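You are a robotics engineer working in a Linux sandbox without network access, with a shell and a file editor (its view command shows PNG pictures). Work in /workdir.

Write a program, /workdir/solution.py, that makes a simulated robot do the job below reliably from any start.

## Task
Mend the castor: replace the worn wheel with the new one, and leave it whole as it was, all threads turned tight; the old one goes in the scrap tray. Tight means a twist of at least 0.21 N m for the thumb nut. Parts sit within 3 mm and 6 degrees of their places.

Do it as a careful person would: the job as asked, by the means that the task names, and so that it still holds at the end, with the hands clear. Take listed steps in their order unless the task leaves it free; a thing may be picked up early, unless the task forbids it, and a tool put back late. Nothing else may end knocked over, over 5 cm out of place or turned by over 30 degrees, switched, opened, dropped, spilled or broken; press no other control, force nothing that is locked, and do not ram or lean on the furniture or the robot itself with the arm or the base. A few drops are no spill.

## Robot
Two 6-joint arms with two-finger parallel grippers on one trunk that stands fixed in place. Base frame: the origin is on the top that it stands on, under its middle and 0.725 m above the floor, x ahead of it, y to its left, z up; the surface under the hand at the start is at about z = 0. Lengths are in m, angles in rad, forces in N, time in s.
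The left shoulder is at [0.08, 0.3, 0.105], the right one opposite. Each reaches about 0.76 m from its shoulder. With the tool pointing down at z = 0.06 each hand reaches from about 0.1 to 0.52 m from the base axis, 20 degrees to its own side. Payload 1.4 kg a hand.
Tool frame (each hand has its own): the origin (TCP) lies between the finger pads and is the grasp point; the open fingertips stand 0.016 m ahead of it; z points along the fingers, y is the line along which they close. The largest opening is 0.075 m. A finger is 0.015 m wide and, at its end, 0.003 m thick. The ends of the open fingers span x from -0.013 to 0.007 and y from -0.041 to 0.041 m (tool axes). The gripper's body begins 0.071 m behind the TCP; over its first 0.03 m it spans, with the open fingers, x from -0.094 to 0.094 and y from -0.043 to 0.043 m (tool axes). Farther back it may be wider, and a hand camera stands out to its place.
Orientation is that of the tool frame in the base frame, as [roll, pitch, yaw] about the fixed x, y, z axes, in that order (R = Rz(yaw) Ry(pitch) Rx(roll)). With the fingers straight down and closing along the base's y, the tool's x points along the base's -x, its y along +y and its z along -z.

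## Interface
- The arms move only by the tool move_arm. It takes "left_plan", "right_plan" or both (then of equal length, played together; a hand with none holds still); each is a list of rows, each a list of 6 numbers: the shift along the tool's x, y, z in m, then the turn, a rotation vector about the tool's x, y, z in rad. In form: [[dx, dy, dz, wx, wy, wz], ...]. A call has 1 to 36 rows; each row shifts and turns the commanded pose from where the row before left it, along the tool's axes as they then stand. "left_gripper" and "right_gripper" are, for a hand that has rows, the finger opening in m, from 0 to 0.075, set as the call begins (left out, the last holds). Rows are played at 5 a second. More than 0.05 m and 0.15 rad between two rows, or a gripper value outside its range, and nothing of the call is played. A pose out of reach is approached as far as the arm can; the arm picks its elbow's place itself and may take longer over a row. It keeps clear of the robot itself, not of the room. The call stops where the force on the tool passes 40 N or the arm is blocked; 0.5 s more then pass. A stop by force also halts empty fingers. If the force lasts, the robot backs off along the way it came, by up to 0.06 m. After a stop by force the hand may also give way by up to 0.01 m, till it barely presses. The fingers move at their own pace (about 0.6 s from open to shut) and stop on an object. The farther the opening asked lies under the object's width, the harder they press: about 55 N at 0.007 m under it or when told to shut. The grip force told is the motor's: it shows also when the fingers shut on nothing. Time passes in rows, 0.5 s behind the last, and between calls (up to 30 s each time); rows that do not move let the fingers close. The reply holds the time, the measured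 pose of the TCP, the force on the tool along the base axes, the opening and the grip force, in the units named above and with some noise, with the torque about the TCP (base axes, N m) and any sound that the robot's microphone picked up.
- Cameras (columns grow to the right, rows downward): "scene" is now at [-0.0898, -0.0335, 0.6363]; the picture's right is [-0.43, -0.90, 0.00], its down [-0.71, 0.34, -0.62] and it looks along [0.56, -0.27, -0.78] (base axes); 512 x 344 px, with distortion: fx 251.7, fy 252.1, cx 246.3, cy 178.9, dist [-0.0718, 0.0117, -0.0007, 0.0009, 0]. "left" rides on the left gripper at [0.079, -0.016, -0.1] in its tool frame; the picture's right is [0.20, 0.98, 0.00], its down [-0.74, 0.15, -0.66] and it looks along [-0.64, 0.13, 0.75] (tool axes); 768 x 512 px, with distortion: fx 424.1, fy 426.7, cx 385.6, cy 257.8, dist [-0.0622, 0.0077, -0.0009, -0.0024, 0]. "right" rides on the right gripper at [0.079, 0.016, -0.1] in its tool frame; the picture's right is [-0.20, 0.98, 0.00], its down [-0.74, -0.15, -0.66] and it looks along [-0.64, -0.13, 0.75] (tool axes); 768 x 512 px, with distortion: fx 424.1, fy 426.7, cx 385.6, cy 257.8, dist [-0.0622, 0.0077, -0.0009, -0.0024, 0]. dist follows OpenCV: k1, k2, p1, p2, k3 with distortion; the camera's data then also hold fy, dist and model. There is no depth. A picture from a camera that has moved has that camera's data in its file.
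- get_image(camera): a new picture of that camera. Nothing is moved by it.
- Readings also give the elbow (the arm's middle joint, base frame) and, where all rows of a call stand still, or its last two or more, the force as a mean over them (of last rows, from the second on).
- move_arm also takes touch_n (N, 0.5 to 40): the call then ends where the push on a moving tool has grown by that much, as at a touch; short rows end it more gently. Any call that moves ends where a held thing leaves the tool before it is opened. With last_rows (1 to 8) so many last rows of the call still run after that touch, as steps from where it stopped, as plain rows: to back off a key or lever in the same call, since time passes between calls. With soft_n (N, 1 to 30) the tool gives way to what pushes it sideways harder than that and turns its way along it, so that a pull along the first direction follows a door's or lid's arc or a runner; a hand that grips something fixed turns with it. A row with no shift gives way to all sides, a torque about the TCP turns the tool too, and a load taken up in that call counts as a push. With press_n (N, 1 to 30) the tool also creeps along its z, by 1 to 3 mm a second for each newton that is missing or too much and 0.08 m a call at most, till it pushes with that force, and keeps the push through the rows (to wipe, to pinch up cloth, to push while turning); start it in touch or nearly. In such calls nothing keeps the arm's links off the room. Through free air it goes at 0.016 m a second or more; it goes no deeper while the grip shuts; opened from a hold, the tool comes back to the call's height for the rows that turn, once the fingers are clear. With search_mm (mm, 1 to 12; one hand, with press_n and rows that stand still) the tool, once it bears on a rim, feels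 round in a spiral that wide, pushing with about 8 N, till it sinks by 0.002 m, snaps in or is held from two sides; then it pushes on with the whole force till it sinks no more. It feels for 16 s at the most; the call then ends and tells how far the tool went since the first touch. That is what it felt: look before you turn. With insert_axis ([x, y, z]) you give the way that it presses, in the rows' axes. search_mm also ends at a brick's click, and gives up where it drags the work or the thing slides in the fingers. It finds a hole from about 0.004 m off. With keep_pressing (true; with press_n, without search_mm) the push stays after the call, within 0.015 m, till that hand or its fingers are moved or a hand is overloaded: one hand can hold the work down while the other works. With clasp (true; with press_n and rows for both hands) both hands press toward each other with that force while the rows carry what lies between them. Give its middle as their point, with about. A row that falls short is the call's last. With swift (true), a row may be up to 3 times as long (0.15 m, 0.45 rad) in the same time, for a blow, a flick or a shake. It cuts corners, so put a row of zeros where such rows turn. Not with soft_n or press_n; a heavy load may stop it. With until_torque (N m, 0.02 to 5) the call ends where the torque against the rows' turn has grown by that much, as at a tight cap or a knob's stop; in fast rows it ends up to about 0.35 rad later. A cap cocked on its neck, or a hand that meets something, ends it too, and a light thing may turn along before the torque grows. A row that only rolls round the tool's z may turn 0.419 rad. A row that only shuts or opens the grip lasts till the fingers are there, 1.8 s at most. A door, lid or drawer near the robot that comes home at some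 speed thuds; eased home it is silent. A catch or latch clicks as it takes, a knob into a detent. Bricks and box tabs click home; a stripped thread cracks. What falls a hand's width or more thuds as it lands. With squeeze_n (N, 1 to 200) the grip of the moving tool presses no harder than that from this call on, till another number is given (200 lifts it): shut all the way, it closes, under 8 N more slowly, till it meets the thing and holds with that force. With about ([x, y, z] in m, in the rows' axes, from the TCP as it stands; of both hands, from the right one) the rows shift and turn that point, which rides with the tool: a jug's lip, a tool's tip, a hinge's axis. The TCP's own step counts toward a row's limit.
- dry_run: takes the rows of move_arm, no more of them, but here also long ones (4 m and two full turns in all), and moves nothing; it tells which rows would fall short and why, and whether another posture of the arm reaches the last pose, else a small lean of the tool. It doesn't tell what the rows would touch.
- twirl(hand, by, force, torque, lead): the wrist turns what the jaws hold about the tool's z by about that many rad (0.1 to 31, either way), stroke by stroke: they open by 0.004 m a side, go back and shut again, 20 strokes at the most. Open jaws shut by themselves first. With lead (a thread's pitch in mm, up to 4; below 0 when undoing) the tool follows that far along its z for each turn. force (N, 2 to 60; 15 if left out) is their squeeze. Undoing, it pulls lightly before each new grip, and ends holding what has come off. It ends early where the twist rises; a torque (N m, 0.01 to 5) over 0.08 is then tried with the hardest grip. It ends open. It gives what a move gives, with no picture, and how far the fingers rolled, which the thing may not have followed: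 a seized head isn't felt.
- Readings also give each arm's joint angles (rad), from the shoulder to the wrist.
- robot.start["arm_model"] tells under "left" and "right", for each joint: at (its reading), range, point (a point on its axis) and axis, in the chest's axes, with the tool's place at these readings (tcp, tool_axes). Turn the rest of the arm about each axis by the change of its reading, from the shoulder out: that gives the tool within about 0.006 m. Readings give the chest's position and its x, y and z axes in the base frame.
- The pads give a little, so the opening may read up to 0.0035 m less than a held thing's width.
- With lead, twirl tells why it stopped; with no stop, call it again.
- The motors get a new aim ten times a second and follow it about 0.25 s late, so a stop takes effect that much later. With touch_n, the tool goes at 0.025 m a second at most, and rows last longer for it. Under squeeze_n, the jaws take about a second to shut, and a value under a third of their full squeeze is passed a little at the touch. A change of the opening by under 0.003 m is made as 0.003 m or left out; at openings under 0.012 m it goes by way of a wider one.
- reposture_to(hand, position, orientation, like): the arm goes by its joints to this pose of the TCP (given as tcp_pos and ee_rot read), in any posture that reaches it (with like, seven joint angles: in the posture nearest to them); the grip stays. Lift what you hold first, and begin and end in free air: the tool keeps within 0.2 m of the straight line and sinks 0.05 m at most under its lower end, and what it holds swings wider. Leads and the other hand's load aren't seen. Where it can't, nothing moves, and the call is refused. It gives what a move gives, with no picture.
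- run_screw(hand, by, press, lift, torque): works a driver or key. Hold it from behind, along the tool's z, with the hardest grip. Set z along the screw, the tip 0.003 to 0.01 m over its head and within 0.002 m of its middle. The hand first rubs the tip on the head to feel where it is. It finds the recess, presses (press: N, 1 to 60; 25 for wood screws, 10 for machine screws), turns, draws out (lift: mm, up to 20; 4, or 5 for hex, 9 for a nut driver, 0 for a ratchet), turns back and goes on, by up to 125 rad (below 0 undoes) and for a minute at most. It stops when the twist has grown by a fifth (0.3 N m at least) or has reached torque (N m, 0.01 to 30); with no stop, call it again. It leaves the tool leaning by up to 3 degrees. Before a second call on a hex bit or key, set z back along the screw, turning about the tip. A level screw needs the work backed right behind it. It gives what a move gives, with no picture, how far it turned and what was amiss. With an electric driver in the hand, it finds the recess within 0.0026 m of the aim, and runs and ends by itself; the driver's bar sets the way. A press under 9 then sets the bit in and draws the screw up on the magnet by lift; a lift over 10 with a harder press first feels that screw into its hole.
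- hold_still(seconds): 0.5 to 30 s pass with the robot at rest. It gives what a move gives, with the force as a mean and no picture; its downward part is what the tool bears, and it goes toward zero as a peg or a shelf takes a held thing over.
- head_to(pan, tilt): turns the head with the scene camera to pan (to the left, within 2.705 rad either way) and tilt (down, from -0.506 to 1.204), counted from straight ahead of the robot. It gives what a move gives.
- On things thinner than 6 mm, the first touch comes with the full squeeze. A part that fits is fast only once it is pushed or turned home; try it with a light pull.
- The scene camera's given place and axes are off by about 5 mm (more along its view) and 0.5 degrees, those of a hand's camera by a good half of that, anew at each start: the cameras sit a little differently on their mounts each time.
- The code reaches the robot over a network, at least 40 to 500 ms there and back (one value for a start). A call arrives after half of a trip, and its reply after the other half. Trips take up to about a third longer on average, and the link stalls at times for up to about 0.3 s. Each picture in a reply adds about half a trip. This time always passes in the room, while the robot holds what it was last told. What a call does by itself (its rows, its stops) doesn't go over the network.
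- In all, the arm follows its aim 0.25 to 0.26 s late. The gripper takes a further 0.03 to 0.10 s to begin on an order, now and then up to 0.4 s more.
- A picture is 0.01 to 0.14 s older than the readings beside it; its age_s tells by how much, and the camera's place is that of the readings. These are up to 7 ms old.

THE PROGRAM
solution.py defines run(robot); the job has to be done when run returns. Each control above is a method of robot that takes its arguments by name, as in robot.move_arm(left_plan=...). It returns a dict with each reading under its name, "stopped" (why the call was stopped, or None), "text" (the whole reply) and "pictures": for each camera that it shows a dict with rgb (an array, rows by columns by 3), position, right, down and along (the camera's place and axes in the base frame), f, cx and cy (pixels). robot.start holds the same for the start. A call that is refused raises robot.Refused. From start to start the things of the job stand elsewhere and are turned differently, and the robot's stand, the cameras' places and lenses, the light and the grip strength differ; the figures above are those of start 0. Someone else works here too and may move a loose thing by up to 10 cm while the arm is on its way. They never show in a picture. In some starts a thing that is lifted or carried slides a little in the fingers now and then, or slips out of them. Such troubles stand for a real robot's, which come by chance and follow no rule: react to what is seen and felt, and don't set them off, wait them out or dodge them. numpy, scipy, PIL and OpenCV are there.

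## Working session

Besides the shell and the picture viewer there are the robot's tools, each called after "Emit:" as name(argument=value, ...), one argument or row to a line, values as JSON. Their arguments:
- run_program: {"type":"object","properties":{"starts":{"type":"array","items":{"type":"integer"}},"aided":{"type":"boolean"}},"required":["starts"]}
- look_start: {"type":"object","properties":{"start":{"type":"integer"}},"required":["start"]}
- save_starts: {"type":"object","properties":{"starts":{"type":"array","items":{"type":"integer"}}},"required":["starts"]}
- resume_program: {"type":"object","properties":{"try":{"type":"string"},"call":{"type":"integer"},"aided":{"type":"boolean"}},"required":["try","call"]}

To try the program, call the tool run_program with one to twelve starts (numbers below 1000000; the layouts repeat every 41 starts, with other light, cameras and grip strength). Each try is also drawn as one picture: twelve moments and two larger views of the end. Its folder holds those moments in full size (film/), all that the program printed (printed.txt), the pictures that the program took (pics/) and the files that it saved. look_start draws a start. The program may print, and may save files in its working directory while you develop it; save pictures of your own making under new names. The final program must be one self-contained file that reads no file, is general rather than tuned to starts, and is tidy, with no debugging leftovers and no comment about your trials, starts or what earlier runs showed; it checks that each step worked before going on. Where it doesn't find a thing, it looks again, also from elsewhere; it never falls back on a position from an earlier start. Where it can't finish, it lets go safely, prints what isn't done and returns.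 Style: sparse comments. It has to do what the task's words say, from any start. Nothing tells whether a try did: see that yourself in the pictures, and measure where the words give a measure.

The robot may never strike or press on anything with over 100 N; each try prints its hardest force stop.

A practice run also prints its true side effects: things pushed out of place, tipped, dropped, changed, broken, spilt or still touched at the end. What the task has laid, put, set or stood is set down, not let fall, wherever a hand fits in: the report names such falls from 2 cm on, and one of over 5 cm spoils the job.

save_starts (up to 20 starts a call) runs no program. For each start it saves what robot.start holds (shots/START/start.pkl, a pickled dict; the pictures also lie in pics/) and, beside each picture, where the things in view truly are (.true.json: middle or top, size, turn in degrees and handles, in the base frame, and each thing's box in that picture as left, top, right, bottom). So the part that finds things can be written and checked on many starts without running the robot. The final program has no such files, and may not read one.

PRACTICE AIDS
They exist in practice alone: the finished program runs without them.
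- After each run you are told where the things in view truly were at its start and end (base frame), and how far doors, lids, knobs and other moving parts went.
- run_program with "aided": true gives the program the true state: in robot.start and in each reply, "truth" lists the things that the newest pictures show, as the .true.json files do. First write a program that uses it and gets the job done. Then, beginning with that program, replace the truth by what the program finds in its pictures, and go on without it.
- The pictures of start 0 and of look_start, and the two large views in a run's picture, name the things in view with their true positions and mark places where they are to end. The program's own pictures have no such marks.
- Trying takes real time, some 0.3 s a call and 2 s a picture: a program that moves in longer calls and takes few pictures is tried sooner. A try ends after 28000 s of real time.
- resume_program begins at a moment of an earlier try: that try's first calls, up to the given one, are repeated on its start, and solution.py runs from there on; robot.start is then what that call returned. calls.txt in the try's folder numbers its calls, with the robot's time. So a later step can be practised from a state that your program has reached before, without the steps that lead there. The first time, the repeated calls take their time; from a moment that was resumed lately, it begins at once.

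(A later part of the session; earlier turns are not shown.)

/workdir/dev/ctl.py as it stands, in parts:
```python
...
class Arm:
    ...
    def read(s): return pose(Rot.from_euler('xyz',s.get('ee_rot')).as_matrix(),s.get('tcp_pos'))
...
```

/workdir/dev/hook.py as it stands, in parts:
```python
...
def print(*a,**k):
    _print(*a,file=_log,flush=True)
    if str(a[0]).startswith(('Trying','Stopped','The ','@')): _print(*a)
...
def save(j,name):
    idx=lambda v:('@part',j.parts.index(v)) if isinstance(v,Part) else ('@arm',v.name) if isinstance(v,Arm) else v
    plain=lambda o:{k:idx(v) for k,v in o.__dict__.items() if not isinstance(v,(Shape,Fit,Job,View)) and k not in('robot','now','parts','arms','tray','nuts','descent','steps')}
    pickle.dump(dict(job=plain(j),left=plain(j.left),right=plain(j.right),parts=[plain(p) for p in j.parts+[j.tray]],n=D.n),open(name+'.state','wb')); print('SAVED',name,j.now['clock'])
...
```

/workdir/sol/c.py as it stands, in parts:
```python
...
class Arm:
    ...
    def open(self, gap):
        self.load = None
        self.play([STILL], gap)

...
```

Emit:
run_program(
  starts=[120,121,122,123,124,125,126,127,128,129,130,131],
  aided=false,
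)

```text
start 120: the program ran to its end; ended at 1407 s after 737 calls; force stops 0; side effects: none; picture: runs/039_start120/film.png
truly, at the start (base frame, m): new wheel middle [0.204, 0.343, 0.031], turned -175.0 degrees; side plate middle [0.25, -0.109, 0.099], turned -90.0 degrees; thumb nut middle [0.25, -0.153, 0.111], turned -90.0 degrees; thumb nut middle [0.25, -0.065, 0.111], turned -90.0 degrees; yellow axle cap middle [0.25, -0.065, 0.126], turned -90.0 degrees; worn wheel middle [0.25, -0.065, 0.059], turned -90.0 degrees; scrap tray top [0.26, -0.4, 0.013], turned -90.0 degrees; castor leaflet middle [0.505, -0.166, 0.133], turned -90.0 degrees; scrap tray middle [0.26, -0.4, 0.023], turned -90.0 degrees; castor fork in its holder middle [0.25, -0.128, 0.068], turned -90.0 degrees; repair board middle [0.27, -0.065, 0.005], turned -90.0 degrees; yut throwing stick middle [0.38, 0.632, 0.046], turned -90.0 degrees; yut throwing stick middle [0.38, 0.664, 0.046], turned -90.0 degrees; game tray middle [0.38, 0.68, 0.05], turned -180.0 degrees; yut throwing stick middle [0.38, 0.696, 0.046], turned -90.0 degrees; yut throwing stick middle [0.38, 0.728, 0.046], turned -90.0 degrees
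truly, at the end (base frame, m): new wheel middle [0.25, -0.065, 0.059], turned 67.0 degrees; side plate middle [0.25, -0.109, 0.099], turned -90.0 degrees; thumb nut middle [0.25, -0.153, 0.111], turned 39.0 degrees; thumb nut middle [0.25, -0.065, 0.111], turned 34.0 degrees; yellow axle cap middle [0.25, -0.065, 0.126], turned -88.0 degrees; worn wheel middle [0.26, -0.399, 0.035], turned -166.0 degrees; scrap tray top [0.26, -0.4, 0.013], turned -90.0 degrees; scrap tray middle [0.26, -0.4, 0.023], turned -90.0 degrees; castor fork in its holder middle [0.25, -0.128, 0.068], turned -90.0 degrees; repair board middle [0.27, -0.065, 0.005], turned -90.0 degrees; castor leaflet middle [0.505, -0.166, 0.133], turned -90.0 degrees; yut throwing stick middle [0.38, 0.632, 0.046], turned -90.0 degrees; ginger sweet carton back flap middle [0.315, -0.695, 0.215], turned to 106.0 degrees (shut 0.0, open 108.0); yut throwing stick middle [0.38, 0.664, 0.046], turned -90.0 degrees; game tray middle [0.38, 0.68, 0.05], turned -180.0 degrees; yut throwing stick middle [0.38, 0.696, 0.046], turned -90.0 degrees
truly, parts that move: ginger sweet carton back flap turns from 0 (shut) to 108 (open) degrees: 106 at the start, 106 to 106 on the way, 106 at the end
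Trying again: the cap slipped out of the fingers.
The castor has its new wheel, and the worn one is in the scrap tray.

start 121: the program ran to its end; ended at 1083 s after 718 calls; force stops 0; side effects: none; picture: runs/039_start121/film.png
truly, at the start (base frame, m): new wheel middle [0.275, 0.076, 0.031], turned 160.0 degrees; side plate middle [0.3, -0.159, 0.099], turned -90.0 degrees; thumb nut middle [0.3, -0.203, 0.111], turned -90.0 degrees; thumb nut middle [0.3, -0.115, 0.111], turned -90.0 degrees; yellow axle cap middle [0.3, -0.115, 0.126], turned -90.0 degrees; worn wheel middle [0.3, -0.115, 0.059], turned -90.0 degrees; castor fork in its holder middle [0.3, -0.178, 0.068], turned -90.0 degrees; scrap tray middle [0.31, -0.45, 0.023], turned -90.0 degrees; repair board middle [0.32, -0.115, 0.005], turned -90.0 degrees; yut throwing stick middle [0.43, 0.582, 0.046], turned -90.0 degrees; castor leaflet middle [0.591, -0.048, 0.133], turned -92.0 degrees; yut throwing stick middle [0.43, 0.614, 0.046], turned -90.0 degrees; game tray middle [0.43, 0.63, 0.05], turned -180.0 degrees; yut throwing stick middle [0.43, 0.646, 0.046], turned -90.0 degrees; yut throwing stick middle [0.43, 0.678, 0.046], turned -90.0 degrees; new year envelope middle [0.65, 0.65, 0.036], its own corners [[0.597, 0.564, 0.035], [0.687, 0.556, 0.035], [0.703, 0.736, 0.035], [0.613, 0.744, 0.035]], 100% lying open
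truly, at the end (base frame, m): new wheel middle [0.3, -0.116, 0.059], turned 137.0 degrees; side plate middle [0.299, -0.16, 0.099], turned -90.0 degrees; thumb nut middle [0.3, -0.204, 0.111], turned 38.0 degrees; thumb nut middle [0.3, -0.116, 0.111], turned 41.0 degrees; yellow axle cap middle [0.3, -0.116, 0.126], turned -88.0 degrees; worn wheel middle [0.307, -0.448, 0.035], turned -156.0 degrees; scrap tray top [0.31, -0.45, 0.013], turned -90.0 degrees; scrap tray middle [0.31, -0.45, 0.023], turned -90.0 degrees; castor fork in its holder middle [0.3, -0.178, 0.068], turned -90.0 degrees; repair board middle [0.32, -0.115, 0.005], turned -90.0 degrees; yut throwing stick middle [0.43, 0.614, 0.046], turned -90.0 degrees; game tray middle [0.43, 0.63, 0.05], turned -180.0 degrees; yut throwing stick middle [0.43, 0.646, 0.046], turned -90.0 degrees; yut throwing stick middle [0.43, 0.678, 0.046], turned -90.0 degrees
truly, parts that move: ginger sweet carton back flap turns from 0 (shut) to 108 (open) degrees: 106 at the start, 106 to 106 on the way, 106 at the end; ginger sweet carton left flap turns from 0 (shut) to 108 (open) degrees: 100 at the start, 100 to 100 on the way, 100 at the end
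The castor has its new wheel, and the worn one is in the scrap tray.

start 122: the program ran to its end; ended at 1201 s after 805 calls; force stops 0; side effects: none; picture: runs/039_start122/film.png
truly, at the start (base frame, m): new wheel middle [0.271, 0.515, 0.031], turned 74.0 degrees; side plate middle [0.3, 0.041, 0.099], turned -90.0 degrees; thumb nut middle [0.3, -0.003, 0.111], turned -90.0 degrees; thumb nut middle [0.3, 0.085, 0.111], turned -90.0 degrees; yellow axle cap middle [0.3, 0.085, 0.126], turned -90.0 degrees; worn wheel middle [0.3, 0.085, 0.059], turned -90.0 degrees; scrap tray top [0.31, -0.25, 0.013], turned -90.0 degrees; scrap tray middle [0.31, -0.25, 0.023], turned -90.0 degrees; repair board middle [0.32, 0.085, 0.005], turned -90.0 degrees; castor leaflet middle [0.609, 0.09, 0.133], turned -85.0 degrees; castor fork in its holder middle [0.3, 0.022, 0.068], turned -90.0 degrees; mackerel tin middle [0.67, -0.65, 0.115], turned -10.0 degrees
truly, at the end (base frame, m): new wheel middle [0.299, 0.086, 0.059], turned -14.0 degrees; side plate middle [0.299, 0.042, 0.099], turned -90.0 degrees; thumb nut middle [0.299, -0.002, 0.111], turned 41.0 degrees; thumb nut middle [0.299, 0.086, 0.111], turned 97.0 degrees; yellow axle cap middle [0.299, 0.086, 0.126], turned -91.0 degrees; worn wheel middle [0.316, -0.252, 0.035], turned -137.0 degrees; scrap tray top [0.31, -0.25, 0.013], turned -90.0 degrees; scrap tray middle [0.31, -0.25, 0.023], turned -90.0 degrees; ginger sweet carton back flap middle [0.365, -0.545, 0.215], turned to 106.0 degrees (shut 0.0, open 108.0); repair board middle [0.32, 0.085, 0.005], turned -90.0 degrees; ginger sweet carton left flap middle [0.274, -0.68, 0.216], turned to 100.0 degrees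 (shut 0.0, open 108.0); ginger sweet bag middle [0.364, -0.682, 0.132], turned 0.0 degrees; ginger sweet carton middle [0.365, -0.68, 0.125], turned 0.0 degrees; castor fork in its holder middle [0.299, 0.023, 0.068], turned -90.0 degrees
truly, parts that move: ginger sweet carton back flap turns from 0 (shut) to 108 (open) degrees: 106 at the start, 106 to 106 on the way, 106 at the end; ginger sweet carton right flap turns from 0 (shut) to 108 (open) degrees: 98 at the start, 98 to 98 on the way, 98 at the end; ginger sweet carton left flap turns from 0 (shut) to 108 (open) degrees: 100 at the start, 100 to 100 on the way, 100 at the end
The castor has its new wheel, and the worn one is in the scrap tray.

start 123: the program ran to its end; ended at 1051 s after 709 calls; force stops 0; side effects: none; picture: runs/039_start123/film.png
truly, at the start (base frame, m): new wheel middle [0.308, 0.042, 0.031], turned 170.0 degrees; side plate middle [0.3, -0.159, 0.099], turned -90.0 degrees; thumb nut middle [0.3, -0.203, 0.111], turned -90.0 degrees; thumb nut middle [0.3, -0.115, 0.111], turned -90.0 degrees; yellow axle cap middle [0.3, -0.115, 0.126], turned -90.0 degrees; worn wheel middle [0.3, -0.115, 0.059], turned -90.0 degrees; scrap tray top [0.31, -0.45, 0.013], turned -90.0 degrees; castor fork in its holder middle [0.3, -0.178, 0.068], turned -90.0 degrees; scrap tray middle [0.31, -0.45, 0.023], turned -90.0 degrees; repair board middle [0.32, -0.115, 0.005], turned -90.0 degrees; castor leaflet middle [0.572, -0.118, 0.133], turned -93.0 degrees; yut throwing stick middle [0.43, 0.582, 0.046], turned -90.0 degrees; yut throwing stick middle [0.43, 0.614, 0.046], turned -90.0 degrees; game tray middle [0.43, 0.63, 0.05], turned -180.0 degrees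; new year envelope middle [0.65, 0.65, 0.036], its own corners [[0.597, 0.564, 0.035], [0.687, 0.556, 0.035], [0.703, 0.736, 0.035], [0.613, 0.744, 0.035]], 100% lying open
truly, at the end (base frame, m): new wheel middle [0.3, -0.115, 0.059], turned 156.0 degrees; side plate middle [0.299, -0.159, 0.099], turned -90.0 degrees; thumb nut middle [0.3, -0.203, 0.111], turned 37.0 degrees; thumb nut middle [0.3, -0.115, 0.111], turned 24.0 degrees; yellow axle cap middle [0.3, -0.115, 0.126], turned -86.0 degrees; worn wheel middle [0.309, -0.449, 0.035], turned -158.0 degrees; scrap tray top [0.31, -0.45, 0.013], turned -90.0 degrees; scrap tray middle [0.31, -0.45, 0.023], turned -90.0 degrees; castor fork in its holder middle [0.3, -0.178, 0.068], turned -90.0 degrees; repair board middle [0.32, -0.115, 0.005], turned -90.0 degrees; game tray middle [0.43, 0.63, 0.05], turned -180.0 degrees; yut throwing stick middle [0.43, 0.646, 0.046], turned -90.0 degrees; yut throwing stick middle [0.43, 0.678, 0.046], turned -90.0 degrees; castor leaflet middle [0.572, -0.118, 0.133], turned -93.0 degrees; ginger sweet carton back flap middle [0.365, -0.745, 0.215], turned to 106.0 degrees (shut 0.0, open 108.0)
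truly, parts that move: ginger sweet carton back flap turns from 0 (shut) to 108 (open) degrees: 106 at the start, 106 to 106 on the way, 106 at the end
The castor has its new wheel, and the worn one is in the scrap tray.

start 124: the program ran to its end; ended at 1367 s after 1006 calls; force stops 0; side effects: none; picture: runs/039_start124/film.png
truly, at the start (base frame, m): new wheel middle [0.235, 0.388, 0.031], turned -81.0 degrees; side plate middle [0.25, -0.009, 0.099], turned -90.0 degrees; thumb nut middle [0.25, -0.053, 0.111], turned -90.0 degrees; thumb nut middle [0.25, 0.035, 0.111], turned -90.0 degrees; yellow axle cap middle [0.25, 0.035, 0.126], turned -90.0 degrees; worn wheel middle [0.25, 0.035, 0.059], turned -90.0 degrees; scrap tray top [0.26, -0.3, 0.013], turned -90.0 degrees; scrap tray middle [0.26, -0.3, 0.023], turned -90.0 degrees; castor leaflet middle [0.546, 0.115, 0.133], turned -91.0 degrees; castor fork in its holder middle [0.25, -0.028, 0.068], turned -90.0 degrees; repair board middle [0.27, 0.035, 0.005], turned -90.0 degrees; ginger sweet carton back flap middle [0.315, -0.595, 0.215], turned to 106.0 degrees (shut 0.0, open 108.0); ginger sweet carton middle [0.315, -0.73, 0.125], turned 0.0 degrees; ginger sweet carton right flap middle [0.404, -0.73, 0.216], turned to 98.0 degrees (shut 0.0, open 108.0); ginger sweet bag middle [0.314, -0.732, 0.132], turned 0.0 degrees; yut throwing stick middle [0.38, 0.732, 0.046], turned -90.0 degrees
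truly, at the end (base frame, m): new wheel middle [0.25, 0.035, 0.059], turned 136.0 degrees; side plate middle [0.25, -0.008, 0.099], turned -90.0 degrees; thumb nut middle [0.25, -0.053, 0.111], turned 35.0 degrees; thumb nut middle [0.25, 0.035, 0.111], turned 37.0 degrees; yellow axle cap middle [0.25, 0.035, 0.126], turned -84.0 degrees; worn wheel middle [0.259, -0.302, 0.035], turned -149.0 degrees; scrap tray top [0.26, -0.3, 0.013], turned -90.0 degrees; scrap tray middle [0.26, -0.3, 0.023], turned -90.0 degrees; ginger sweet carton back flap middle [0.315, -0.595, 0.215], turned to 106.0 degrees (shut 0.0, open 108.0); castor fork in its holder middle [0.25, -0.027, 0.068], turned -90.0 degrees; repair board middle [0.27, 0.035, 0.005], turned -90.0 degrees; ginger sweet bag middle [0.314, -0.732, 0.132], turned 0.0 degrees; ginger sweet carton middle [0.315, -0.73, 0.125], turned 0.0 degrees; castor leaflet middle [0.546, 0.115, 0.133], turned -91.0 degrees; yut throwing stick middle [0.38, 0.732, 0.046], turned -90.0 degrees
truly, parts that move: ginger sweet carton back flap turns from 0 (shut) to 108 (open) degrees: 106 at the start, 106 to 106 on the way, 106 at the end; ginger sweet carton right flap turns from 0 (shut) to 108 (open) degrees: 98 at the start, 98 to 98 on the way, 98 at the end; ginger sweet carton left flap turns from 0 (shut) to 108 (open) degrees: 100 at the start, 100 to 100 on the way, 100 at the end
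Trying again: the spacer does not go on.
The castor has its new wheel, and the worn one is in the scrap tray.

start 125: the program ran to its end; ended at 1891 s after 1093 calls; force stops 1, the hardest at 54 N; side effects: none; picture: runs/039_start125/film.png
truly, at the start (base frame, m): new wheel middle [0.262, 0.04, 0.031], turned 178.0 degrees; side plate middle [0.3, -0.159, 0.099], turned -90.0 degrees; thumb nut middle [0.3, -0.203, 0.111], turned -90.0 degrees; thumb nut middle [0.3, -0.115, 0.111], turned -90.0 degrees; yellow axle cap middle [0.3, -0.115, 0.126], turned -90.0 degrees; worn wheel middle [0.3, -0.115, 0.059], turned -90.0 degrees; castor fork in its holder middle [0.3, -0.178, 0.068], turned -90.0 degrees; scrap tray middle [0.31, -0.45, 0.023], turned -90.0 degrees; repair board middle [0.32, -0.115, 0.005], turned -90.0 degrees; yut throwing stick middle [0.43, 0.582, 0.046], turned -90.0 degrees; yut throwing stick middle [0.43, 0.614, 0.046], turned -90.0 degrees; castor leaflet middle [0.563, 0.008, 0.133], turned -92.0 degrees; game tray middle [0.43, 0.63, 0.05], turned -180.0 degrees; yut throwing stick middle [0.43, 0.646, 0.046], turned -90.0 degrees; new year envelope middle [0.65, 0.65, 0.036], its own corners [[0.597, 0.564, 0.035], [0.687, 0.556, 0.035], [0.703, 0.736, 0.035], [0.613, 0.744, 0.035]], 100% lying open
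truly, at the end (base frame, m): new wheel middle [0.3, -0.115, 0.059], turned 149.0 degrees; side plate middle [0.299, -0.16, 0.099], turned -90.0 degrees; thumb nut middle [0.3, -0.204, 0.111], turned 36.0 degrees; thumb nut middle [0.3, -0.116, 0.111], turned 39.0 degrees; yellow axle cap middle [0.228, -0.173, 0.018], turned 148.0 degrees; worn wheel middle [0.309, -0.451, 0.035], turned -154.0 degrees; scrap tray top [0.31, -0.45, 0.013], turned -90.0 degrees; scrap tray middle [0.31, -0.45, 0.023], turned -90.0 degrees; castor fork in its holder middle [0.3, -0.178, 0.068], turned -90.0 degrees; repair board middle [0.32, -0.115, 0.005], turned -90.0 degrees; yut throwing stick middle [0.43, 0.614, 0.046], turned -90.0 degrees; game tray middle [0.43, 0.63, 0.05], turned -180.0 degrees; yut throwing stick middle [0.43, 0.646, 0.046], turned -90.0 degrees; yut throwing stick middle [0.43, 0.678, 0.046], turned -90.0 degrees
truly, parts that move: ginger sweet carton back flap turns from 0 (shut) to 108 (open) degrees: 106 at the start, 106 to 106 on the way, 106 at the end
Trying again: the new wheel slipped out of the fingers.
Trying again: the cap is not in its place.
Trying again: no hand can get at the cap.
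Trying again: the right arm was stopped: stopped in row 6 (right hand): the force on the tool passed its limit at 54 N (the readings are from after the stop); the commanded pose is now the measured one.
Trying again: no hand can get at the cap.
Trying again: no hand can get at the cap.
Trying again: the cap could not be gripped.
Trying again: no hand can get at the cap.
Trying again: no hand can get at the cap.
Stopped: the cap failed too often. Not done: install the cap, check the worn wheel.

start 126: the program ran to its end; ended at 1360 s after 750 calls; force stops 0; side effects: none; picture: runs/039_start126/film.png
truly, at the start (base frame, m): new wheel middle [0.257, 0.381, 0.031], turned -5.0 degrees; side plate middle [0.3, -0.059, 0.099], turned -90.0 degrees; thumb nut middle [0.3, -0.103, 0.111], turned -90.0 degrees; thumb nut middle [0.3, -0.015, 0.111], turned -90.0 degrees; yellow axle cap middle [0.3, -0.015, 0.126], turned -90.0 degrees; worn wheel middle [0.3, -0.015, 0.059], turned -90.0 degrees; scrap tray top [0.31, -0.35, 0.013], turned -90.0 degrees; scrap tray middle [0.31, -0.35, 0.023], turned -90.0 degrees; castor fork in its holder middle [0.3, -0.078, 0.068], turned -90.0 degrees; repair board middle [0.32, -0.015, 0.005], turned -90.0 degrees; ginger sweet carton back flap middle [0.365, -0.645, 0.215], turned to 106.0 degrees (shut 0.0, open 108.0); castor leaflet middle [0.628, 0.012, 0.133], turned -90.0 degrees; yut throwing stick middle [0.43, 0.682, 0.046], turned -90.0 degrees; yut throwing stick middle [0.43, 0.714, 0.046], turned -90.0 degrees; game tray middle [0.43, 0.73, 0.05], turned -180.0 degrees
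truly, at the end (base frame, m): new wheel middle [0.299, -0.015, 0.059], turned -66.0 degrees; side plate middle [0.299, -0.059, 0.099], turned -90.0 degrees; thumb nut middle [0.299, -0.103, 0.111], turned 37.0 degrees; thumb nut middle [0.299, -0.015, 0.111], turned 35.0 degrees; yellow axle cap middle [0.299, -0.015, 0.126], turned -151.0 degrees; worn wheel middle [0.309, -0.35, 0.035], turned -150.0 degrees; scrap tray top [0.31, -0.35, 0.013], turned -90.0 degrees; scrap tray middle [0.31, -0.35, 0.023], turned -90.0 degrees; castor fork in its holder middle [0.299, -0.078, 0.068], turned -90.0 degrees; ginger sweet carton back flap middle [0.365, -0.645, 0.215], turned to 106.0 degrees (shut 0.0, open 108.0); repair board middle [0.32, -0.015, 0.005], turned -90.0 degrees; yut throwing stick middle [0.43, 0.682, 0.046], turned -90.0 degrees; yut throwing stick middle [0.43, 0.714, 0.046], turned -90.0 degrees
truly, parts that move: ginger sweet carton back flap turns from 0 (shut) to 108 (open) degrees: 106 at the start, 106 to 106 on the way, 106 at the end; ginger sweet carton left flap turns from 0 (shut) to 108 (open) degrees: 100 at the start, 100 to 100 on the way, 100 at the end
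The castor has its new wheel, and the worn one is in the scrap tray.

start 127: the program ran to its end; ended at 1351 s after 787 calls; force stops 0; side effects: none; picture: runs/039_start127/film.png
truly, at the start (base frame, m): new wheel middle [0.214, 0.371, 0.031], turned 69.0 degrees; side plate middle [0.25, -0.059, 0.099], turned -90.0 degrees; thumb nut middle [0.25, -0.103, 0.111], turned -90.0 degrees; thumb nut middle [0.25, -0.015, 0.111], turned -90.0 degrees; yellow axle cap middle [0.25, -0.015, 0.126], turned -90.0 degrees; worn wheel middle [0.25, -0.015, 0.059], turned -90.0 degrees; scrap tray top [0.26, -0.35, 0.013], turned -90.0 degrees; scrap tray middle [0.26, -0.35, 0.023], turned -90.0 degrees; castor leaflet middle [0.547, -0.106, 0.133], turned -90.0 degrees; castor fork in its holder middle [0.25, -0.078, 0.068], turned -90.0 degrees; repair board middle [0.27, -0.015, 0.005], turned -90.0 degrees; ginger sweet carton back flap middle [0.315, -0.645, 0.215], turned to 106.0 degrees (shut 0.0, open 108.0); yut throwing stick middle [0.38, 0.682, 0.046], turned -90.0 degrees; yut throwing stick middle [0.38, 0.714, 0.046], turned -90.0 degrees; game tray middle [0.38, 0.73, 0.05], turned -180.0 degrees
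truly, at the end (base frame, m): new wheel middle [0.25, -0.015, 0.059], turned -74.0 degrees; white spacer middle [0.25, -0.016, 0.087], turned -62.0 degrees; side plate middle [0.25, -0.06, 0.099], turned -90.0 degrees; thumb nut middle [0.25, -0.103, 0.111], turned 15.0 degrees; thumb nut middle [0.25, -0.015, 0.111], turned 12.0 degrees; yellow axle cap middle [0.25, -0.015, 0.126], turned -92.0 degrees; worn wheel middle [0.261, -0.356, 0.035], turned -160.0 degrees; scrap tray top [0.26, -0.35, 0.013], turned -90.0 degrees; scrap tray middle [0.26, -0.35, 0.023], turned -90.0 degrees; castor fork in its holder middle [0.25, -0.078, 0.068], turned -90.0 degrees; ginger sweet carton back flap middle [0.315, -0.645, 0.215], turned to 106.0 degrees (shut 0.0, open 108.0); repair board middle [0.27, -0.015, 0.005], turned -90.0 degrees; yut throwing stick middle [0.38, 0.682, 0.046], turned -90.0 degrees; castor leaflet middle [0.547, -0.106, 0.133], turned -90.0 degrees; yut throwing stick middle [0.38, 0.714, 0.046], turned -90.0 degrees; game tray middle [0.38, 0.73, 0.05], turned -180.0 degrees
truly, parts that move: ginger sweet carton back flap turns from 0 (shut) to 108 (open) degrees: 106 at the start, 106 to 106 on the way, 106 at the end; ginger sweet carton left flap turns from 0 (shut) to 108 (open) degrees: 100 at the start, 100 to 100 on the way, 100 at the end
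The castor has its new wheel, and the worn one is in the scrap tray.

start 128: the program ran to its end; ended at 1367 s after 924 calls; force stops 0; side effects: none; picture: runs/039_start128/film.png
truly, at the start (base frame, m): new wheel middle [0.302, 0.513, 0.031], turned 99.0 degrees; side plate middle [0.3, 0.041, 0.099], turned -90.0 degrees; thumb nut middle [0.3, -0.003, 0.111], turned -90.0 degrees; thumb nut middle [0.3, 0.085, 0.111], turned -90.0 degrees; yellow axle cap middle [0.3, 0.085, 0.126], turned -90.0 degrees; worn wheel middle [0.3, 0.085, 0.059], turned -90.0 degrees; scrap tray top [0.31, -0.25, 0.013], turned -90.0 degrees; scrap tray middle [0.31, -0.25, 0.023], turned -90.0 degrees; castor leaflet middle [0.574, 0.189, 0.133], turned -85.0 degrees; repair board middle [0.32, 0.085, 0.005], turned -90.0 degrees; castor fork in its holder middle [0.3, 0.022, 0.068], turned -90.0 degrees; mackerel tin middle [0.67, -0.65, 0.115], turned -10.0 degrees
truly, at the end (base frame, m): new wheel middle [0.3, 0.085, 0.059], turned 22.0 degrees; side plate middle [0.299, 0.04, 0.099], turned -90.0 degrees; thumb nut middle [0.3, -0.003, 0.111], turned 32.0 degrees; thumb nut middle [0.3, 0.085, 0.111], turned 94.0 degrees; yellow axle cap middle [0.3, 0.085, 0.126], turned -90.0 degrees; worn wheel middle [0.306, -0.254, 0.035], turned -138.0 degrees; scrap tray top [0.31, -0.25, 0.013], turned -90.0 degrees; scrap tray middle [0.31, -0.25, 0.023], turned -90.0 degrees; ginger sweet carton back flap middle [0.365, -0.545, 0.215], turned to 106.0 degrees (shut 0.0, open 108.0); repair board middle [0.32, 0.085, 0.005], turned -90.0 degrees; ginger sweet carton left flap middle [0.274, -0.68, 0.216], turned to 100.0 degrees (shut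 0.0, open 108.0); ginger sweet bag middle [0.364, -0.682, 0.132], turned 0.0 degrees; castor fork in its holder middle [0.3, 0.022, 0.068], turned -90.0 degrees; ginger sweet carton middle [0.365, -0.68, 0.125], turned 0.0 degrees; castor leaflet middle [0.574, 0.189, 0.133], turned -85.0 degrees
truly, parts that move: ginger sweet carton back flap turns from 0 (shut) to 108 (open) degrees: 106 at the start, 106 to 106 on the way, 106 at the end; ginger sweet carton right flap turns from 0 (shut) to 108 (open) degrees: 98 at the start, 98 to 98 on the way, 98 at the end; ginger sweet carton left flap turns from 0 (shut) to 108 (open) degrees: 100 at the start, 100 to 100 on the way, 100 at the end
Trying again: the new wheel does not go on.
Trying again: the fingers missed the rear nut.
The castor has its new wheel, and the worn one is in the scrap tray.

start 129: the program ran to its end; ended at 1153 s after 744 calls; force stops 0; side effects: none; picture: runs/039_start129/film.png
truly, at the start (base frame, m): new wheel middle [0.283, 0.561, 0.028], turned 88.0 degrees; side plate middle [0.3, 0.041, 0.099], turned -90.0 degrees; thumb nut middle [0.3, -0.003, 0.111], turned -90.0 degrees; thumb nut middle [0.3, 0.085, 0.111], turned -90.0 degrees; yellow axle cap middle [0.3, 0.085, 0.126], turned -90.0 degrees; worn wheel middle [0.3, 0.085, 0.059], turned -90.0 degrees; scrap tray top [0.31, -0.25, 0.013], turned -90.0 degrees; scrap tray middle [0.31, -0.25, 0.023], turned -90.0 degrees; repair board middle [0.32, 0.085, 0.005], turned -90.0 degrees; castor leaflet middle [0.572, 0.074, 0.133], turned -89.0 degrees; castor fork in its holder middle [0.3, 0.022, 0.068], turned -90.0 degrees; mackerel tin middle [0.67, -0.65, 0.115], turned -10.0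 degrees
truly, at the end (base frame, m): new wheel middle [0.3, 0.086, 0.059], turned -5.0 degrees; side plate middle [0.3, 0.042, 0.099], turned -89.0 degrees; thumb nut middle [0.3, -0.002, 0.111], turned 38.0 degrees; thumb nut middle [0.3, 0.086, 0.111], turned -28.0 degrees; yellow axle cap middle [0.3, 0.086, 0.126], turned -91.0 degrees; worn wheel middle [0.315, -0.25, 0.035], turned -137.0 degrees; scrap tray top [0.31, -0.25, 0.013], turned -90.0 degrees; scrap tray middle [0.31, -0.25, 0.023], turned -90.0 degrees; ginger sweet carton back flap middle [0.365, -0.545, 0.215], turned to 106.0 degrees (shut 0.0, open 108.0); repair board middle [0.32, 0.085, 0.005], turned -90.0 degrees; ginger sweet carton left flap middle [0.274, -0.68, 0.216], turned to 100.0 degrees (shut 0.0, open 108.0); ginger sweet bag middle [0.364, -0.682, 0.132], turned 0.0 degrees; ginger sweet carton middle [0.365, -0.68, 0.125], turned 0.0 degrees; castor fork in its holder middle [0.3, 0.023, 0.068], turned -90.0 degrees; castor leaflet middle [0.572, 0.074, 0.133], turned -89.0 degrees
truly, parts that move: ginger sweet carton back flap turns from 0 (shut) to 108 (open) degrees: 106 at the start, 106 to 106 on the way, 106 at the end; ginger sweet carton right flap turns from 0 (shut) to 108 (open) degrees: 98 at the start, 98 to 98 on the way, 98 at the end; ginger sweet carton left flap turns from 0 (shut) to 108 (open) degrees: 100 at the start, 100 to 100 on the way, 100 at the end
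The castor has its new wheel, and the worn one is in the scrap tray.

start 130: the program ran to its end; ended at 1346 s after 787 calls; force stops 0; side effects: none; picture: runs/039_start130/film.png
truly, at the start (base frame, m): new wheel middle [0.242, 0.383, 0.031], turned -77.0 degrees; side plate middle [0.3, 0.041, 0.099], turned -90.0 degrees; thumb nut middle [0.3, -0.003, 0.111], turned -90.0 degrees; thumb nut middle [0.3, 0.085, 0.111], turned -90.0 degrees; yellow axle cap middle [0.3, 0.085, 0.126], turned -90.0 degrees; worn wheel middle [0.3, 0.085, 0.059], turned -90.0 degrees; scrap tray top [0.31, -0.25, 0.013], turned -90.0 degrees; scrap tray middle [0.31, -0.25, 0.023], turned -90.0 degrees; repair board middle [0.32, 0.085, 0.005], turned -90.0 degrees; castor leaflet middle [0.564, 0.076, 0.133], turned -91.0 degrees; castor fork in its holder middle [0.3, 0.022, 0.068], turned -90.0 degrees; mackerel tin middle [0.67, -0.65, 0.115], turned -10.0 degrees
truly, at the end (base frame, m): new wheel middle [0.3, 0.085, 0.059], turned 157.0 degrees; white spacer middle [0.301, 0.085, 0.087], turned -91.0 degrees; side plate middle [0.3, 0.041, 0.099], turned -90.0 degrees; thumb nut middle [0.3, -0.003, 0.111], turned 41.0 degrees; thumb nut middle [0.3, 0.085, 0.111], turned 81.0 degrees; yellow axle cap middle [0.3, 0.085, 0.126], turned -95.0 degrees; worn wheel middle [0.316, -0.247, 0.035], turned -136.0 degrees; scrap tray top [0.31, -0.25, 0.013], turned -90.0 degrees; scrap tray middle [0.31, -0.25, 0.023], turned -90.0 degrees; ginger sweet carton back flap middle [0.365, -0.545, 0.215], turned to 106.0 degrees (shut 0.0, open 108.0); repair board middle [0.32, 0.085, 0.005], turned -90.0 degrees; ginger sweet carton left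 flap middle [0.274, -0.68, 0.216], turned to 100.0 degrees (shut 0.0, open 108.0); ginger sweet bag middle [0.364, -0.682, 0.132], turned 0.0 degrees; ginger sweet carton middle [0.365, -0.68, 0.125], turned 0.0 degrees; castor fork in its holder middle [0.3, 0.023, 0.068], turned -90.0 degrees; ginger sweet carton right flap middle [0.454, -0.68, 0.216], turned to 98.0 degrees (shut 0.0, open 108.0)
truly, parts that move: ginger sweet carton back flap turns from 0 (shut) to 108 (open) degrees: 106 at the start, 106 to 106 on the way, 106 at the end; ginger sweet carton right flap turns from 0 (shut) to 108 (open) degrees: 98 at the start, 98 to 98 on the way, 98 at the end; ginger sweet carton left flap turns from 0 (shut) to 108 (open) degrees: 100 at the start, 100 to 100 on the way, 100 at the end
Trying again: the fingers missed the rear nut.
The castor has its new wheel, and the worn one is in the scrap tray.

start 131: the program ran to its end; ended at 1394 s after 762 calls; force stops 0; side effects: none; picture: runs/039_start131/film.png
truly, at the start (base frame, m): new wheel middle [0.306, 0.073, 0.031], turned 56.0 degrees; side plate middle [0.3, -0.159, 0.099], turned -90.0 degrees; thumb nut middle [0.3, -0.203, 0.111], turned -90.0 degrees; thumb nut middle [0.3, -0.115, 0.111], turned -90.0 degrees; yellow axle cap middle [0.3, -0.115, 0.126], turned -90.0 degrees; worn wheel middle [0.3, -0.115, 0.059], turned -90.0 degrees; castor fork in its holder middle [0.3, -0.178, 0.068], turned -90.0 degrees; scrap tray middle [0.31, -0.45, 0.023], turned -90.0 degrees; castor leaflet middle [0.598, -0.2, 0.133], turned -95.0 degrees; repair board middle [0.32, -0.115, 0.005], turned -90.0 degrees; yut throwing stick middle [0.43, 0.582, 0.046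], turned -90.0 degrees; yut throwing stick middle [0.43, 0.614, 0.046], turned -90.0 degrees; game tray middle [0.43, 0.63, 0.05], turned -180.0 degrees; new year envelope middle [0.65, 0.65, 0.036], its own corners [[0.597, 0.564, 0.035], [0.687, 0.556, 0.035], [0.703, 0.736, 0.035], [0.613, 0.744, 0.035]], 100% lying open
truly, at the end (base frame, m): new wheel middle [0.299, -0.115, 0.059], turned 37.0 degrees; white spacer middle [0.299, -0.115, 0.087], turned -121.0 degrees; side plate middle [0.299, -0.16, 0.099], turned -90.0 degrees; thumb nut middle [0.299, -0.204, 0.111], turned 38.0 degrees; thumb nut middle [0.299, -0.116, 0.111], turned 39.0 degrees; yellow axle cap middle [0.299, -0.116, 0.126], turned -87.0 degrees; worn wheel middle [0.307, -0.45, 0.035], turned -156.0 degrees; scrap tray top [0.31, -0.45, 0.013], turned -90.0 degrees; scrap tray middle [0.31, -0.45, 0.023], turned -90.0 degrees; castor fork in its holder middle [0.299, -0.178, 0.068], turned -90.0 degrees; repair board middle [0.32, -0.115, 0.005], turned -90.0 degrees; yut throwing stick middle [0.43, 0.614, 0.046], turned -90.0 degrees; game tray middle [0.43, 0.63, 0.05], turned -180.0 degrees; yut throwing stick middle [0.43, 0.646, 0.046], turned -90.0 degrees; castor leaflet middle [0.598, -0.2, 0.133], turned -95.0 degrees; yut throwing stick middle [0.43, 0.678, 0.046], turned -90.0 degrees
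truly, parts that move: ginger sweet carton back flap turns from 0 (shut) to 108 (open) degrees: 106 at the start, 106 to 106 on the way, 106 at the end
The castor has its new wheel, and the worn one is in the scrap tray.
```

```bash
cd /workdir && cp solution.py solution_039.py && ls runs/039_start125 && ls runs/039_start125/pics | wc -l && ls runs/039_start125/pics | tail -50 | tr '\n' ' ' && head -c 1500 runs/039_start125/calls.txt; cat dev/cn.sh
```

```text
calls.txt
film
film.png
pics
printed.txt
solution.py
386
913_right.json 913_right.png 916_right.json 916_right.png 921_right.json 921_right.png 924_right.json 924_right.png 927_right.json 927_right.png 930_right.json 930_right.png 933_right.json 933_right.png 937_right.json 937_right.png 941_right.json 941_right.png 944_right.json 944_right.png 949_left.json 949_left.png 954_right.json 954_right.png 957_right.json 957_right.png 961_right.json 961_right.png 965_right.json 965_right.png 968_right.json 968_right.png 971_right.json 971_right.png 974_right.json 974_right.png 977_right.json 977_right.png 982_right.json 982_right.png 986_right.json 986_right.png 989_right.json 989_right.png 992_right.json 992_right.png 995_right.json 995_right.png 998_right.json 998_right.png 1 2.4 s move_arm
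2 4.0 s move_arm
3 4.8 s move_arm
4 6.1 s move_arm
5 7.7 s move_arm
6 8.5 s move_arm
7 9.8 s head_to
8 9.9 s get_image
9 39.3 s move_arm
10 40.2 s move_arm
11 40.3 s get_image
12 43.9 s move_arm
13 44.7 s move_arm
14 44.8 s get_image
15 48.4 s move_arm
16 49.2 s move_arm
17 49.4 s get_image
18 51.4 s move_arm
19 52.2 s move_arm
20 52.3 s get_image
21 56.4 s move_arm
22 57.3 s move_arm
23 59.3 s move_arm
24 60.1 s move_arm
25 60.2 s get_image
26 63.4 s move_arm
27 64.2 s move_arm
28 64.3 s get_image
29 68.0 s move_arm
30 68.9 s move_arm
31 69.0 s get_image
32 72.8 s move_arm
33 73.7 s move_arm
34 73.8 s get_image
35 78.6 s move_arm
36 79.4 s move_arm
37 79.5 s get_image
38 81.4 s move_arm
39 81.5 s get_image
40 82.7 s move_arm
41 84.7 s move_arm
42 84.8 s get_image
43 87.2 s move_arm
44 89.0 s move_arm
45 91.9 s move_arm
46 93.9 s move_arm
47 94.0 s get_image
48 95.4 s move_arm
49 96.2 s move_arm
50 97.0 s move_arm
51 97.8 s move_arm
52 98.7 s move_arm
53 99.5 s move_arm
54 100.3 s move_arm
55 101.2 s move_arm
56 102.0 s move_arm
57 102.8 s move_arm
58 103.7 s move_arm
59 104.7 s move_arm
60 106.5 s move_arm
61 106.6 s get_image
62 109.3 s move_arm
63 112.3 s move_arm
64 113.2 s move_arm
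65 113.3 s get_image
66 115.1 s move_arm
67 115.2 s get_image
68 116.4 s move_arm
69 118.1 s move_arm
70 119.7 s move_arm
71 126.0 s move_arm
72 127.0 s move_arm
73 129.6 s move_arm
74 131.1 s move_arm
75 134.6 s move_arm
76 135.4 s move_arm
77 138.1 s move_arm
78 139.7 s move#!/bin/bash
# list call numbers of saved states: cn.sh RUN START
d=$(ls -d /workdir/runs/$(printf %03d $1)_start$2 | head -1)
python3 - $d <<'P'
import sys,os
d=sys.argv[1]; L=[l.split() for l in open(d+'/calls.txt') if l.strip()[0].isdigit()]
f=d+'/log.txt' if os.path.exists(d+'/log.txt') else d+'/printed.txt'
out=[]
for l in open(f):
    if l.startswith('SAVED'):
        _,n,t=l.split(); k=[i for i,c in enumerate(L) if c[3]!='get_image' and float(c[1])<=float(t)+.051][-1]; out.append('%s:%s'%(n,L[k][0]))
print(d.split('/')[-1],*out)
P
```

View /workdir/runs/039_start125/film.png

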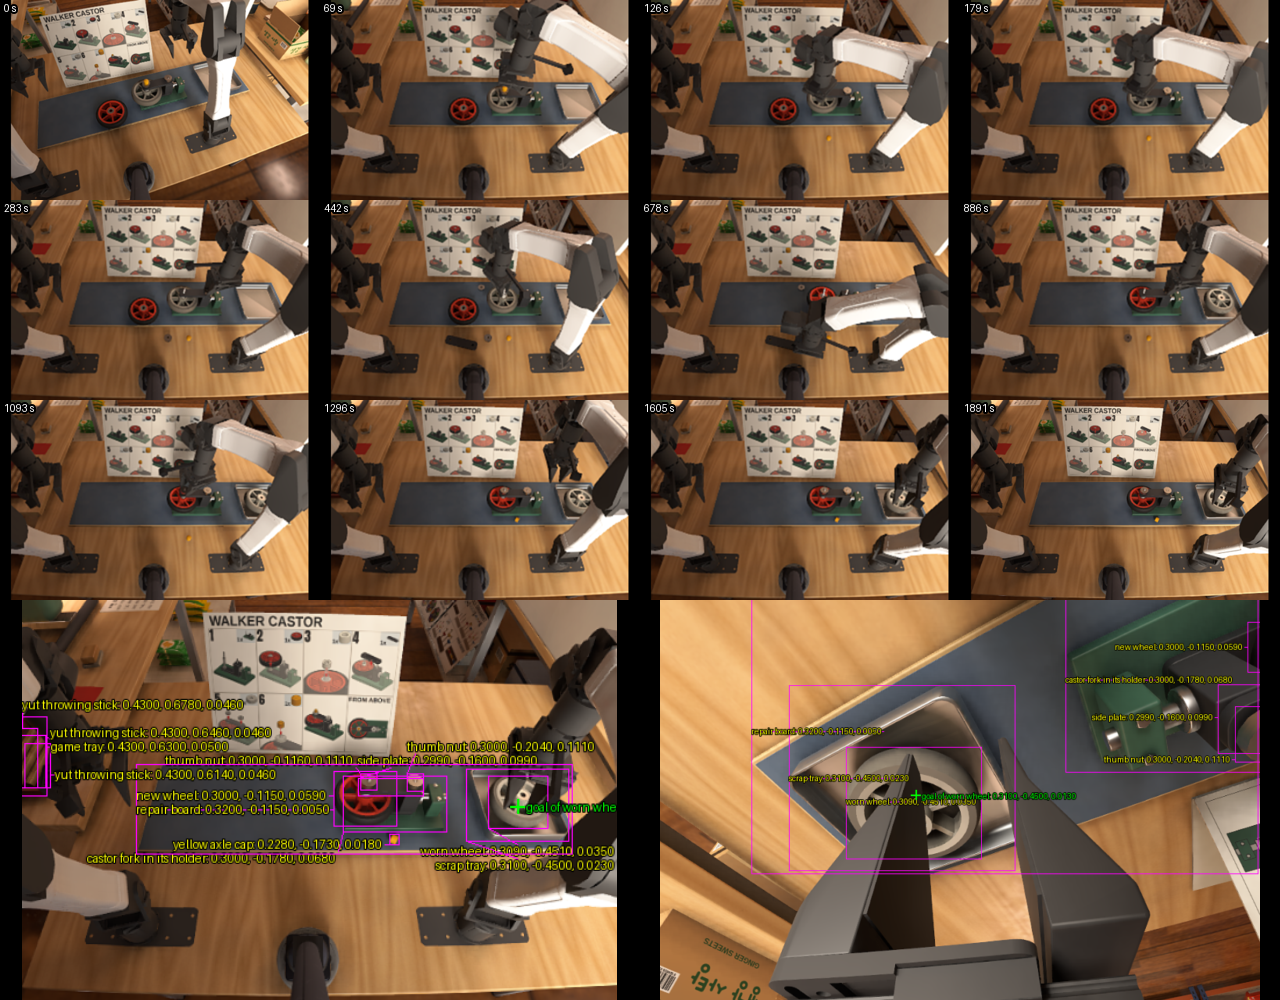

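```bash
cd /workdir && cat > dev/pp.py <<'E'
import sys,glob,os
from PIL import Image,ImageDraw
d='/workdir/runs/'+sys.argv[1]; cols=int(sys.argv[2]); sc=float(sys.argv[3]); box=None if sys.argv[4]=='-' else tuple(map(int,sys.argv[4].split(',')))
T={int(l.split()[0]):l.split()[1] for l in open(d+'/calls.txt') if l.strip()[0].isdigit()}
fs={int(os.path.basename(f).split('_')[0]):f for f in glob.glob(d+'/pics/*.png')}
ks=[]
for a in sys.argv[5:]:
    if '-' in a: lo,hi=map(int,a.split('-')); ks+=[k for k in sorted(fs) if lo<=k<=hi]
    else: ks.append(int(a))
ims=[]
for k in ks:
    im=Image.open(fs[k]).convert('RGB'); im=im.crop(box) if box else im; im=im.resize((int(im.width*sc),int(im.height*sc)),Image.LANCZOS)
    ImageDraw.Draw(im).text((3,3),'%d %s t=%s'%(k,os.path.basename(fs[k]).split('_')[1][:-4],T.get(k)),fill=(255,255,0)); ims.append(im)
w,h=ims[0].size; M=Image.new('RGB',(w*cols,h*((len(ims)+cols-1)//cols)))
for i,im in enumerate(ims): M.paste(im,(i%cols*w,i//cols*h))
M.save('/workdir/pics/m.png'); print(ks,M.size)
E
awk '$2>1090 && $2<1300 && $4=="get_image"{printf "%s:%s ",$1,$2}' runs/039_start125/calls.txt
```

```text
710:1135.7 714:1142.0 716:1145.0 720:1148.6 723:1153.2 728:1161.4 735:1167.0 765:1193.1 769:1197.6 771:1199.0 774:1202.4 777:1206.9 782:1234.0 785:1236.9 788:1240.5 791:1243.8 794:1246.5 799:1253.2 804:1260.6 812:1290.7 815:1293.2 818:1296.9 
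```

```bash
cd /workdir && python3 dev/pp.py 039_start125 4 0.75 200,100,620,420 714-782; sed -n 728,770p runs/039_start125/calls.txt | awk '{printf "%s:%s:%s ",$1,$2,substr($4,1,1)}'
```

```text
[764, 768, 770, 774, 778] (1260, 480)
728:1161.4:g 729:1162.8:m 730:1163.6:m 731:1164.4:m 732:1165.2:m 733:1166.1:m 734:1166.9:m 735:1167.0:g 736:1168.4:m 737:1169.2:m 738:1170.0:m 739:1170.8:m 740:1171.7:m 741:1172.5:m 742:1173.3:m 743:1174.2:m 744:1175.0:m 745:1175.8:m 746:1176.7:m 747:1177.5:m 748:1178.3:m 749:1179.2:m 750:1180.0:m 751:1180.8:m 752:1181.6:m 753:1182.5:m 754:1183.3:m 755:1184.1:m 756:1185.0:m 757:1185.8:m 758:1186.6:m 759:1187.5:m 760:1188.3:m 761:1189.1:m 762:1190.0:m 763:1191.0:m 764:1193.0:m 765:1193.1:g 766:1194.2:m 767:1196.6:m 768:1197.5:m 769:1197.6:g 770:1198.9:m 
```

View /workdir/pics/m.png

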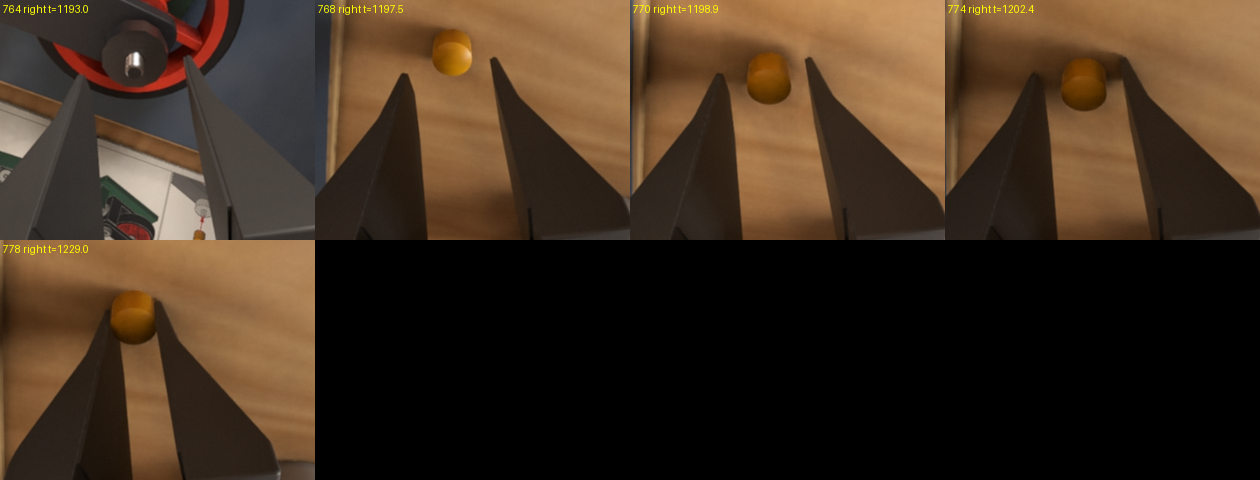

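```bash
cd /workdir && python3 - <<'E'
s=open('dev/pp.py').read()
s=s.replace("ks=[]\n","G=[int(l.split()[0]) for l in open(d+'/calls.txt') if 'get_image' in l]; o=[fs[k] for k in sorted(fs) if k>0]; assert len(o)==len(G),(len(o),len(G)); fs=dict(zip(G,o))\nks=[]\n")
open('dev/pp.py','w').write(s)
E
python3 dev/pp.py 039_start125 4 0.75 200,100,620,420 723-794; cat runs/039_start125/pics/778_right.json | head -c 600
```

```text
[723, 728, 735, 765, 769, 771, 774, 777, 782, 785, 788, 791, 794] (1260, 960)
{"position": [0.1683, -0.2195, 0.1069], "right": [-0.9687, -0.2444, 0.0424], "down": [-0.1372, 0.6703, 0.7293], "along": [-0.2067, 0.7007, -0.6829], "f": 424.1, "cx": 385.6, "cy": 257.8, "fy": 426.7, "dist": [-0.0622, 0.0077, -0.0009, -0.0024, 0], "model": "radial", "age_s": 0.018}
```

View /workdir/pics/m.png

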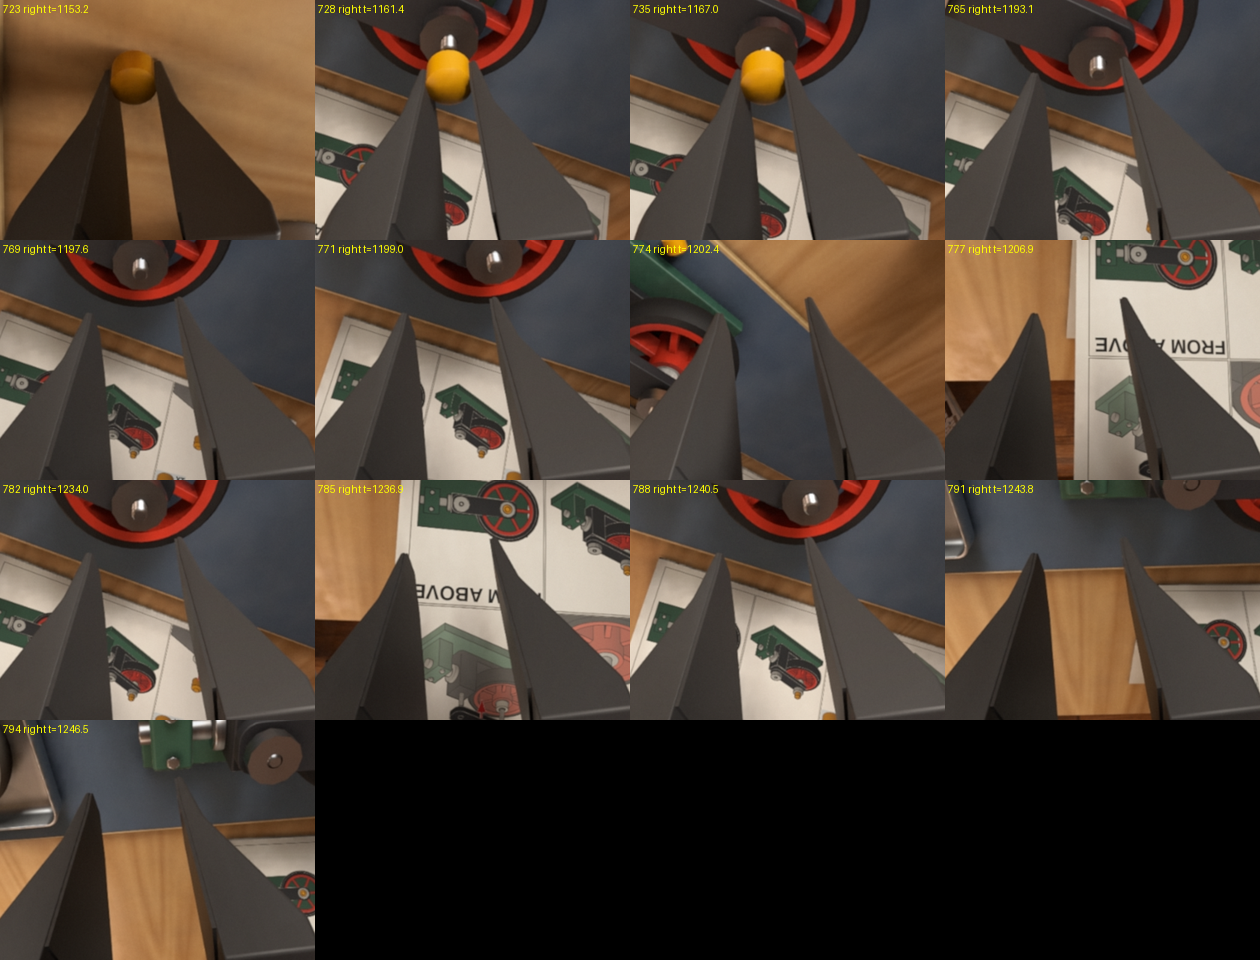

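```bash
cd /workdir && cat > solution.py <<'E'
def run(robot):
    s=robot.start
    print({k:s[k] for k in s if k.startswith('right') and 'joint' not in k})
    r=robot.get_image(camera='right')
    print([(t['name'],t.get('centre'),t.get('tilt')) for t in r['truth'] if 'cap' in t['name'] or 'nut' in t['name']])
    r=robot.get_image(camera='scene')
    raise RuntimeError('probe only')
E
```

```text
(no output)
```

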